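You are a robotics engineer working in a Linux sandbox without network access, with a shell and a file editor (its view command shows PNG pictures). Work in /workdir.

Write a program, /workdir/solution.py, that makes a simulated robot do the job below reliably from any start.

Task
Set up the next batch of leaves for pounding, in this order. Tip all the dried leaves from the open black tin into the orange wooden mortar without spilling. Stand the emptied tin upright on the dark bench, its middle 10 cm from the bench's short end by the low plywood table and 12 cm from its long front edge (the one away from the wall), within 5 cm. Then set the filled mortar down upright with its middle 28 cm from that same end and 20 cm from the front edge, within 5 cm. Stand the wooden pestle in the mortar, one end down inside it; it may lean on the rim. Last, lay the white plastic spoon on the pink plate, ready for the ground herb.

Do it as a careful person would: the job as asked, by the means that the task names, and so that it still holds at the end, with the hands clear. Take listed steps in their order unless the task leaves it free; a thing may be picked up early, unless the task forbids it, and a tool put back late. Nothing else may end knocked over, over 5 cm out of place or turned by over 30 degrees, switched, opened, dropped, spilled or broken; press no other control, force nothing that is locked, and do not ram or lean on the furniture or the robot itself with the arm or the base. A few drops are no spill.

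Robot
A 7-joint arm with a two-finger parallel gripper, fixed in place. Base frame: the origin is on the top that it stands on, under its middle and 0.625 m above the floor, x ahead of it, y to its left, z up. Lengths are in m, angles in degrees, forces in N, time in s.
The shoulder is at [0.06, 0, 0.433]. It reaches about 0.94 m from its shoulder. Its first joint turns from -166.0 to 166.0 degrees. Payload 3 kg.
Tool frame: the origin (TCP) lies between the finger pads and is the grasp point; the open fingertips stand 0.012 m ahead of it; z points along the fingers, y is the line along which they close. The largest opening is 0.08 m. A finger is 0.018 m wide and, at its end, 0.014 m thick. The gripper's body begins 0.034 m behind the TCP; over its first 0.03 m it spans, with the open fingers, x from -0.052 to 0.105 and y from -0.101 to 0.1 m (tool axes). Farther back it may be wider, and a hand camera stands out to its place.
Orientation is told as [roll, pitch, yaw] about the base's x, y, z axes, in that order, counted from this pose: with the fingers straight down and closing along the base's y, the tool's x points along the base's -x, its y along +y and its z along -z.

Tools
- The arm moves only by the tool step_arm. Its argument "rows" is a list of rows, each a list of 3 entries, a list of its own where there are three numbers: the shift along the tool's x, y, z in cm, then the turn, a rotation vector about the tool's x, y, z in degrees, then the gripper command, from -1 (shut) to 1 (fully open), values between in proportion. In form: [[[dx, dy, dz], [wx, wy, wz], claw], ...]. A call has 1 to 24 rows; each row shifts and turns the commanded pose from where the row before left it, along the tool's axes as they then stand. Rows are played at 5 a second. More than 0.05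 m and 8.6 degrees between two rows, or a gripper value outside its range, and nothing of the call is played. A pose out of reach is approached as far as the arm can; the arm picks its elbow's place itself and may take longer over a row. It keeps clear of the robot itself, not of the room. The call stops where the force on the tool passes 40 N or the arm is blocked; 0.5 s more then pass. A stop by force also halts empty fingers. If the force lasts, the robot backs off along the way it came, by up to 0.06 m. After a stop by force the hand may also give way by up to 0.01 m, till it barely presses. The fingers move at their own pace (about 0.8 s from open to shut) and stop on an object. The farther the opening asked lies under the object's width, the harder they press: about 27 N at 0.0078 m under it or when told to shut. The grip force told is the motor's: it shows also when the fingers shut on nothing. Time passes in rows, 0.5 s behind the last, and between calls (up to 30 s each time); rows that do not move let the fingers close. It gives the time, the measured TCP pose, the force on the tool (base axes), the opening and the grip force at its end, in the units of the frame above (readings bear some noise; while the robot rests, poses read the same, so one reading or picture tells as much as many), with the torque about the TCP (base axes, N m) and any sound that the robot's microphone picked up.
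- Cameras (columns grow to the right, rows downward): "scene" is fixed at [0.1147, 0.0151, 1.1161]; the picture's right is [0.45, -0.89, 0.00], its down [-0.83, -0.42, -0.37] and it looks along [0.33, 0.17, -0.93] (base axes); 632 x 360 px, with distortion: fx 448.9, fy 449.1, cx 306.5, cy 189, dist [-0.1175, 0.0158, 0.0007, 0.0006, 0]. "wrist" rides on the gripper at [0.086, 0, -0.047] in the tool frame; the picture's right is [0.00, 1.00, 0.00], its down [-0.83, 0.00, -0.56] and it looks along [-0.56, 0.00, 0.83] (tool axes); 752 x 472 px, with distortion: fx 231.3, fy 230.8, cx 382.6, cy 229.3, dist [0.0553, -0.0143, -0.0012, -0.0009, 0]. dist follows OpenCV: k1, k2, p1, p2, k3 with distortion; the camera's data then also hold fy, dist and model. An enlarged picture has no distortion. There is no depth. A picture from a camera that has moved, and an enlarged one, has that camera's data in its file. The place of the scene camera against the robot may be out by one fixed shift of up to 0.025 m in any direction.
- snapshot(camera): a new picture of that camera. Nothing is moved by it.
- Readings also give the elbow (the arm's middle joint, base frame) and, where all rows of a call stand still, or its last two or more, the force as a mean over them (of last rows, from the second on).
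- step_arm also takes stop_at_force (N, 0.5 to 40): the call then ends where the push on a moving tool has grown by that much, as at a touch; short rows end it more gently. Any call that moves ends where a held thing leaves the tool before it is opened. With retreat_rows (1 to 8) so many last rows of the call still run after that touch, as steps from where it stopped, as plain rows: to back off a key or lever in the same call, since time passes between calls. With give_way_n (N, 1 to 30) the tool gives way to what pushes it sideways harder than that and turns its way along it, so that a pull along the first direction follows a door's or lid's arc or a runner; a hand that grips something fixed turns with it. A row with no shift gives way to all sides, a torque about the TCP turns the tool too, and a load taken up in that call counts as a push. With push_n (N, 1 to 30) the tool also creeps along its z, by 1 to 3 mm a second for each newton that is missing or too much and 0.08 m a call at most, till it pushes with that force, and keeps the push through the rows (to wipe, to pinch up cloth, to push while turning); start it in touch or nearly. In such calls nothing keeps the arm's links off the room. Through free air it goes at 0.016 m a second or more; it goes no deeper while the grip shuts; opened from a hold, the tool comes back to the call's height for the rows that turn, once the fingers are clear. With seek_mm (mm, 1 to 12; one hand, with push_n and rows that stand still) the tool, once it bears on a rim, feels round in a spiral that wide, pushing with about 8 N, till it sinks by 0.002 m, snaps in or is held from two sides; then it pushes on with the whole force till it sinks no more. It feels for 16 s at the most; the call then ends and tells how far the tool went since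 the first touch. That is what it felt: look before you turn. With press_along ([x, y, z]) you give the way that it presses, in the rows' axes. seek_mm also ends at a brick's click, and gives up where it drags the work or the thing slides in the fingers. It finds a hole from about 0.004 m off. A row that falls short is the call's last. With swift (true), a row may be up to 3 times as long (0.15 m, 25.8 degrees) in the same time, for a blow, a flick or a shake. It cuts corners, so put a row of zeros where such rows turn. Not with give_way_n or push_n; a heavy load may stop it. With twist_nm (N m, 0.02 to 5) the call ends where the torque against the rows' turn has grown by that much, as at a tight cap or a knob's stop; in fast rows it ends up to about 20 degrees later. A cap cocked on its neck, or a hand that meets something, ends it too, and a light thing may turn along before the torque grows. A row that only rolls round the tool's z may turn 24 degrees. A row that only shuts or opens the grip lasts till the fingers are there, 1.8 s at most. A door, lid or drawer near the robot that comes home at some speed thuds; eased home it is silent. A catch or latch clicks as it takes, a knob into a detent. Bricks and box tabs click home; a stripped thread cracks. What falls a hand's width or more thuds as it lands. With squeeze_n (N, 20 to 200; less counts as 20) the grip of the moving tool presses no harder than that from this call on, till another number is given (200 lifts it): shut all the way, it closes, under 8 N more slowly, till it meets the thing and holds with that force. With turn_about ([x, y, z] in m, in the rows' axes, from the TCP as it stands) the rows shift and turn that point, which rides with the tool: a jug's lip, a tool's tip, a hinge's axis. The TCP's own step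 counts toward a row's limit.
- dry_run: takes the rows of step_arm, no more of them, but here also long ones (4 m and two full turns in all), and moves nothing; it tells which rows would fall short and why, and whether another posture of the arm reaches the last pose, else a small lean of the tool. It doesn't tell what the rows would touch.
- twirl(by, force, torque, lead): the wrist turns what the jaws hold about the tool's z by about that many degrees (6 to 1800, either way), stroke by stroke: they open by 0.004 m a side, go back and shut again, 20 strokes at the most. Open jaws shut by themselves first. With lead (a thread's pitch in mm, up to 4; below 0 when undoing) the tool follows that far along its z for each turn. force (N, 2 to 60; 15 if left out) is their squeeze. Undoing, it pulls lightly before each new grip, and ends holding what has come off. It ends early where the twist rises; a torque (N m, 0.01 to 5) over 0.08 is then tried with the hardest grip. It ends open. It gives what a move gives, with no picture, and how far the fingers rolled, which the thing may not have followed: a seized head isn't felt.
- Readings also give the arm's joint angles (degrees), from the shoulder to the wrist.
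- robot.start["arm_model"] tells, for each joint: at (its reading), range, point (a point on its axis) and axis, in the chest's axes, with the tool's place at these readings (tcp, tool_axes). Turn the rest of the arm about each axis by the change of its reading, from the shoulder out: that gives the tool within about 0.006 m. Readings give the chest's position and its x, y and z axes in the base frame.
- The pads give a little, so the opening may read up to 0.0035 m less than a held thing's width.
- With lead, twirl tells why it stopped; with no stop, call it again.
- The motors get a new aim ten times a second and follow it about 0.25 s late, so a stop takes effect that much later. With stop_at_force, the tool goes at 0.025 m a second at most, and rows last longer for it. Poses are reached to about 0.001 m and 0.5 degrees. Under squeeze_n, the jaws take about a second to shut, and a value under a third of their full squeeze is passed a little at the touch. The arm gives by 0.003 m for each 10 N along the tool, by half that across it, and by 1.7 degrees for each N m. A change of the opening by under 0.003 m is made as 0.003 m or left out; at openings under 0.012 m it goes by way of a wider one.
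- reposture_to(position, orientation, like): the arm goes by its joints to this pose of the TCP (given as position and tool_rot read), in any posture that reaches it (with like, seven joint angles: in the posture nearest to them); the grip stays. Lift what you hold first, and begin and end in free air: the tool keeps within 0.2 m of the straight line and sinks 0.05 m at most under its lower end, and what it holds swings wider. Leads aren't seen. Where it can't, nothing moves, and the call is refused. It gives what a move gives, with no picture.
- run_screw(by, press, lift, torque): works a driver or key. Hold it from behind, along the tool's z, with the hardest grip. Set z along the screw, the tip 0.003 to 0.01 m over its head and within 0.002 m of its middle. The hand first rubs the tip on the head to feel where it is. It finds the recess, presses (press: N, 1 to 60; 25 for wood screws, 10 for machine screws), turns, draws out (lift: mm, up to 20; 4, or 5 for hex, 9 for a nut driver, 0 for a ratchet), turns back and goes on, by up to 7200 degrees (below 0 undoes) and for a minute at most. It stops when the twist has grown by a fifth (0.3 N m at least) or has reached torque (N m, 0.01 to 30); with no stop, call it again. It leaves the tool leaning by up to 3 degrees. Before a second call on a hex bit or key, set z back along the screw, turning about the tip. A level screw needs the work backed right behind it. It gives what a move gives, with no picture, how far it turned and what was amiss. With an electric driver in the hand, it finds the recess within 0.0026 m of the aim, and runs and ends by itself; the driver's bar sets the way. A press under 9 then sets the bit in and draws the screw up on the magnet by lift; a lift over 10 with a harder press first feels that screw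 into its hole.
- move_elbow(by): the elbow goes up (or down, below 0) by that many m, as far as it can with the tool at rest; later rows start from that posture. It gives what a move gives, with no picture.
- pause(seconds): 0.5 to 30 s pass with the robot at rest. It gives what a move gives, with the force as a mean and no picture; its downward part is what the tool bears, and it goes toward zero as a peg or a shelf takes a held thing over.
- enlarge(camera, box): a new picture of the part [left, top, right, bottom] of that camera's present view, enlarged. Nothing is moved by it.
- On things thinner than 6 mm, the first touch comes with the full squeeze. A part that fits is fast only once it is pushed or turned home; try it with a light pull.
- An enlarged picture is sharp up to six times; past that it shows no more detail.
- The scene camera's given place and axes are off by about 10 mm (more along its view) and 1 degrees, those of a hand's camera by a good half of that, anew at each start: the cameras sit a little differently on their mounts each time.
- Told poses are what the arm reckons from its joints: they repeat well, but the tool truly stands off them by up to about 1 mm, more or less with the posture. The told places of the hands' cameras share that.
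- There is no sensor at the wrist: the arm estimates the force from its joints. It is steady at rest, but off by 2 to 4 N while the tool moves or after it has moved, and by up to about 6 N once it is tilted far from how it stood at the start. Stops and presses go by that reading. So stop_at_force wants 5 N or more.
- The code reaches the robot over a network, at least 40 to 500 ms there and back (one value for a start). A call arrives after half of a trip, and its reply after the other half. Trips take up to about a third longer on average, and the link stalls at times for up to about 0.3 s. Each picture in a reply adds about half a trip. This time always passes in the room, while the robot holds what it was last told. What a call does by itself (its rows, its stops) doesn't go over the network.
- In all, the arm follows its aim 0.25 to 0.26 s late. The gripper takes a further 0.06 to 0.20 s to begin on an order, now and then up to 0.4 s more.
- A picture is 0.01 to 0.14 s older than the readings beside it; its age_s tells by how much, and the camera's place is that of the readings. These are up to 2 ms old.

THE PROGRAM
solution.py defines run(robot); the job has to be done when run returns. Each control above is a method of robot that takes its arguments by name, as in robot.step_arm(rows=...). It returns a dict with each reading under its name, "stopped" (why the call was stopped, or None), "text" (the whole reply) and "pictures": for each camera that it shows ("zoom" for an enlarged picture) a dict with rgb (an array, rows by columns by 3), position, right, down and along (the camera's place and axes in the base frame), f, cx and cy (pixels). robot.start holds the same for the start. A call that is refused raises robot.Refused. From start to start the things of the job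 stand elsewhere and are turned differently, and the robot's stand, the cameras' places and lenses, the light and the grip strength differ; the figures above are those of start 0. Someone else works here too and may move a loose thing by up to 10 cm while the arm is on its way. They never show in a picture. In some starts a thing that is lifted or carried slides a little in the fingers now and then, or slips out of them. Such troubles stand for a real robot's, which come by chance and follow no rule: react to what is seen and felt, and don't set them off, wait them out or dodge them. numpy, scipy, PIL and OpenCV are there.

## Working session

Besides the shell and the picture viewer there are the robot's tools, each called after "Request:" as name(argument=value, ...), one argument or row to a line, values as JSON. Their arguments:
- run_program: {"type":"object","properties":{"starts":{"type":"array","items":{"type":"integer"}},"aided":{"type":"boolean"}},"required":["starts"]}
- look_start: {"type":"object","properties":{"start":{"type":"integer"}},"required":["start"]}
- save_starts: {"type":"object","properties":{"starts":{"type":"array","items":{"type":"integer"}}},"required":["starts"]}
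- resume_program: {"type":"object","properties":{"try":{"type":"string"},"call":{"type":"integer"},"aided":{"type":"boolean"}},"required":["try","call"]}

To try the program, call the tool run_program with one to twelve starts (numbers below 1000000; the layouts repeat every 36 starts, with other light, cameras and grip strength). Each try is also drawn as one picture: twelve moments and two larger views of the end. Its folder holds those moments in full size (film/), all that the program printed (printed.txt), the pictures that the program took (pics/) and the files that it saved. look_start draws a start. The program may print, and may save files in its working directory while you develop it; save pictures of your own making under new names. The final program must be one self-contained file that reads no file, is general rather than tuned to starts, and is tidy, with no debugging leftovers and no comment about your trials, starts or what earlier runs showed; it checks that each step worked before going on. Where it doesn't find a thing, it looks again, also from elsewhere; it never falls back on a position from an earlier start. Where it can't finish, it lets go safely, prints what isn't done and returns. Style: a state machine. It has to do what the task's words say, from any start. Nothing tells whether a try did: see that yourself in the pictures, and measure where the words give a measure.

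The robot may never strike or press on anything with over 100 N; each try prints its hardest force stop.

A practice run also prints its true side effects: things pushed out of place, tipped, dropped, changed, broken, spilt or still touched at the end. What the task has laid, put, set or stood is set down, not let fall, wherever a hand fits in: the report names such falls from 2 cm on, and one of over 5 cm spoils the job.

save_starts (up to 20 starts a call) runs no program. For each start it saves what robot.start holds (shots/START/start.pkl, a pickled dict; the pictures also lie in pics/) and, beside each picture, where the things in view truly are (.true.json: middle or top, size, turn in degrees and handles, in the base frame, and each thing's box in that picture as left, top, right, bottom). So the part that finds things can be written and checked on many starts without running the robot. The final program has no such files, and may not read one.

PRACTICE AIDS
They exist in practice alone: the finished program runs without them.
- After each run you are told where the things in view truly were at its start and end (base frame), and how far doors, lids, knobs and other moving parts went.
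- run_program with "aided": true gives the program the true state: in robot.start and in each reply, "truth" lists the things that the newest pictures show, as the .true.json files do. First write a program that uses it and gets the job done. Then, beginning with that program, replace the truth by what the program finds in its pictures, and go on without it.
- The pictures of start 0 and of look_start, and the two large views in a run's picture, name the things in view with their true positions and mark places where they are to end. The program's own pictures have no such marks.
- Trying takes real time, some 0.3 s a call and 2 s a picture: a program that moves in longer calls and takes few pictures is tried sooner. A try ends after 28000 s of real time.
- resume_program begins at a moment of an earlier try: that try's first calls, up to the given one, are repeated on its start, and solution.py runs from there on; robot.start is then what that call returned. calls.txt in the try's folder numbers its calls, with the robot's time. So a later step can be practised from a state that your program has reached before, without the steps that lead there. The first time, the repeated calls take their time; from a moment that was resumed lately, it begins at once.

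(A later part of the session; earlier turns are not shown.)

View /workdir/dev/m1.png

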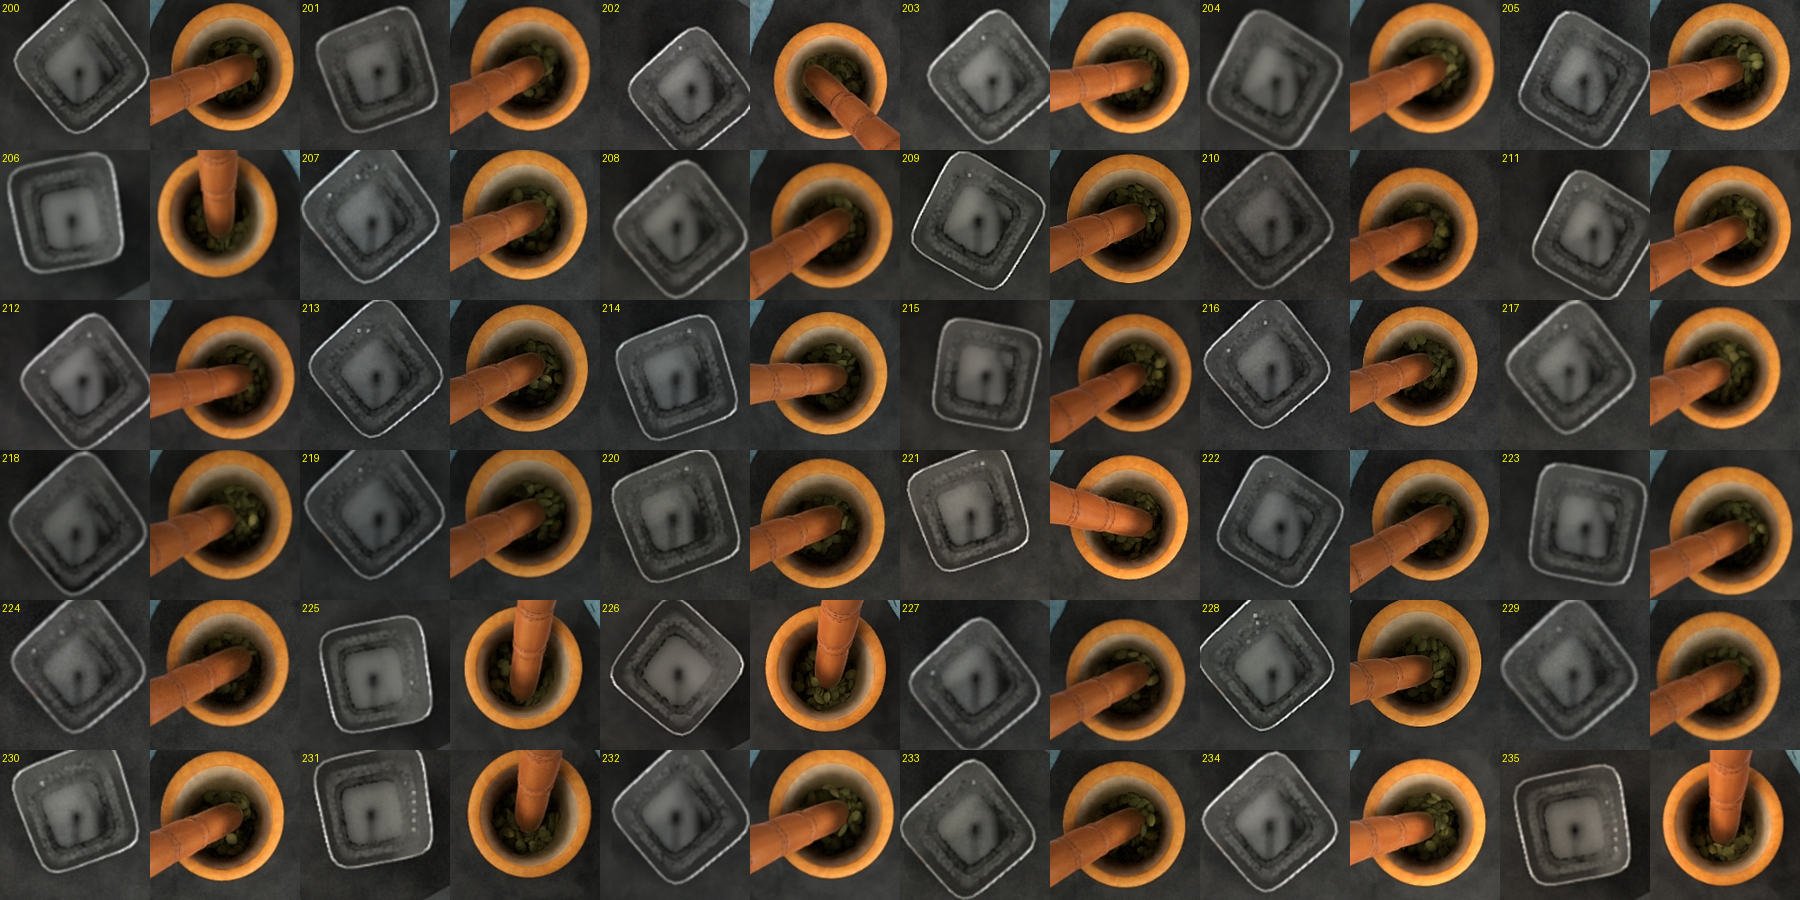

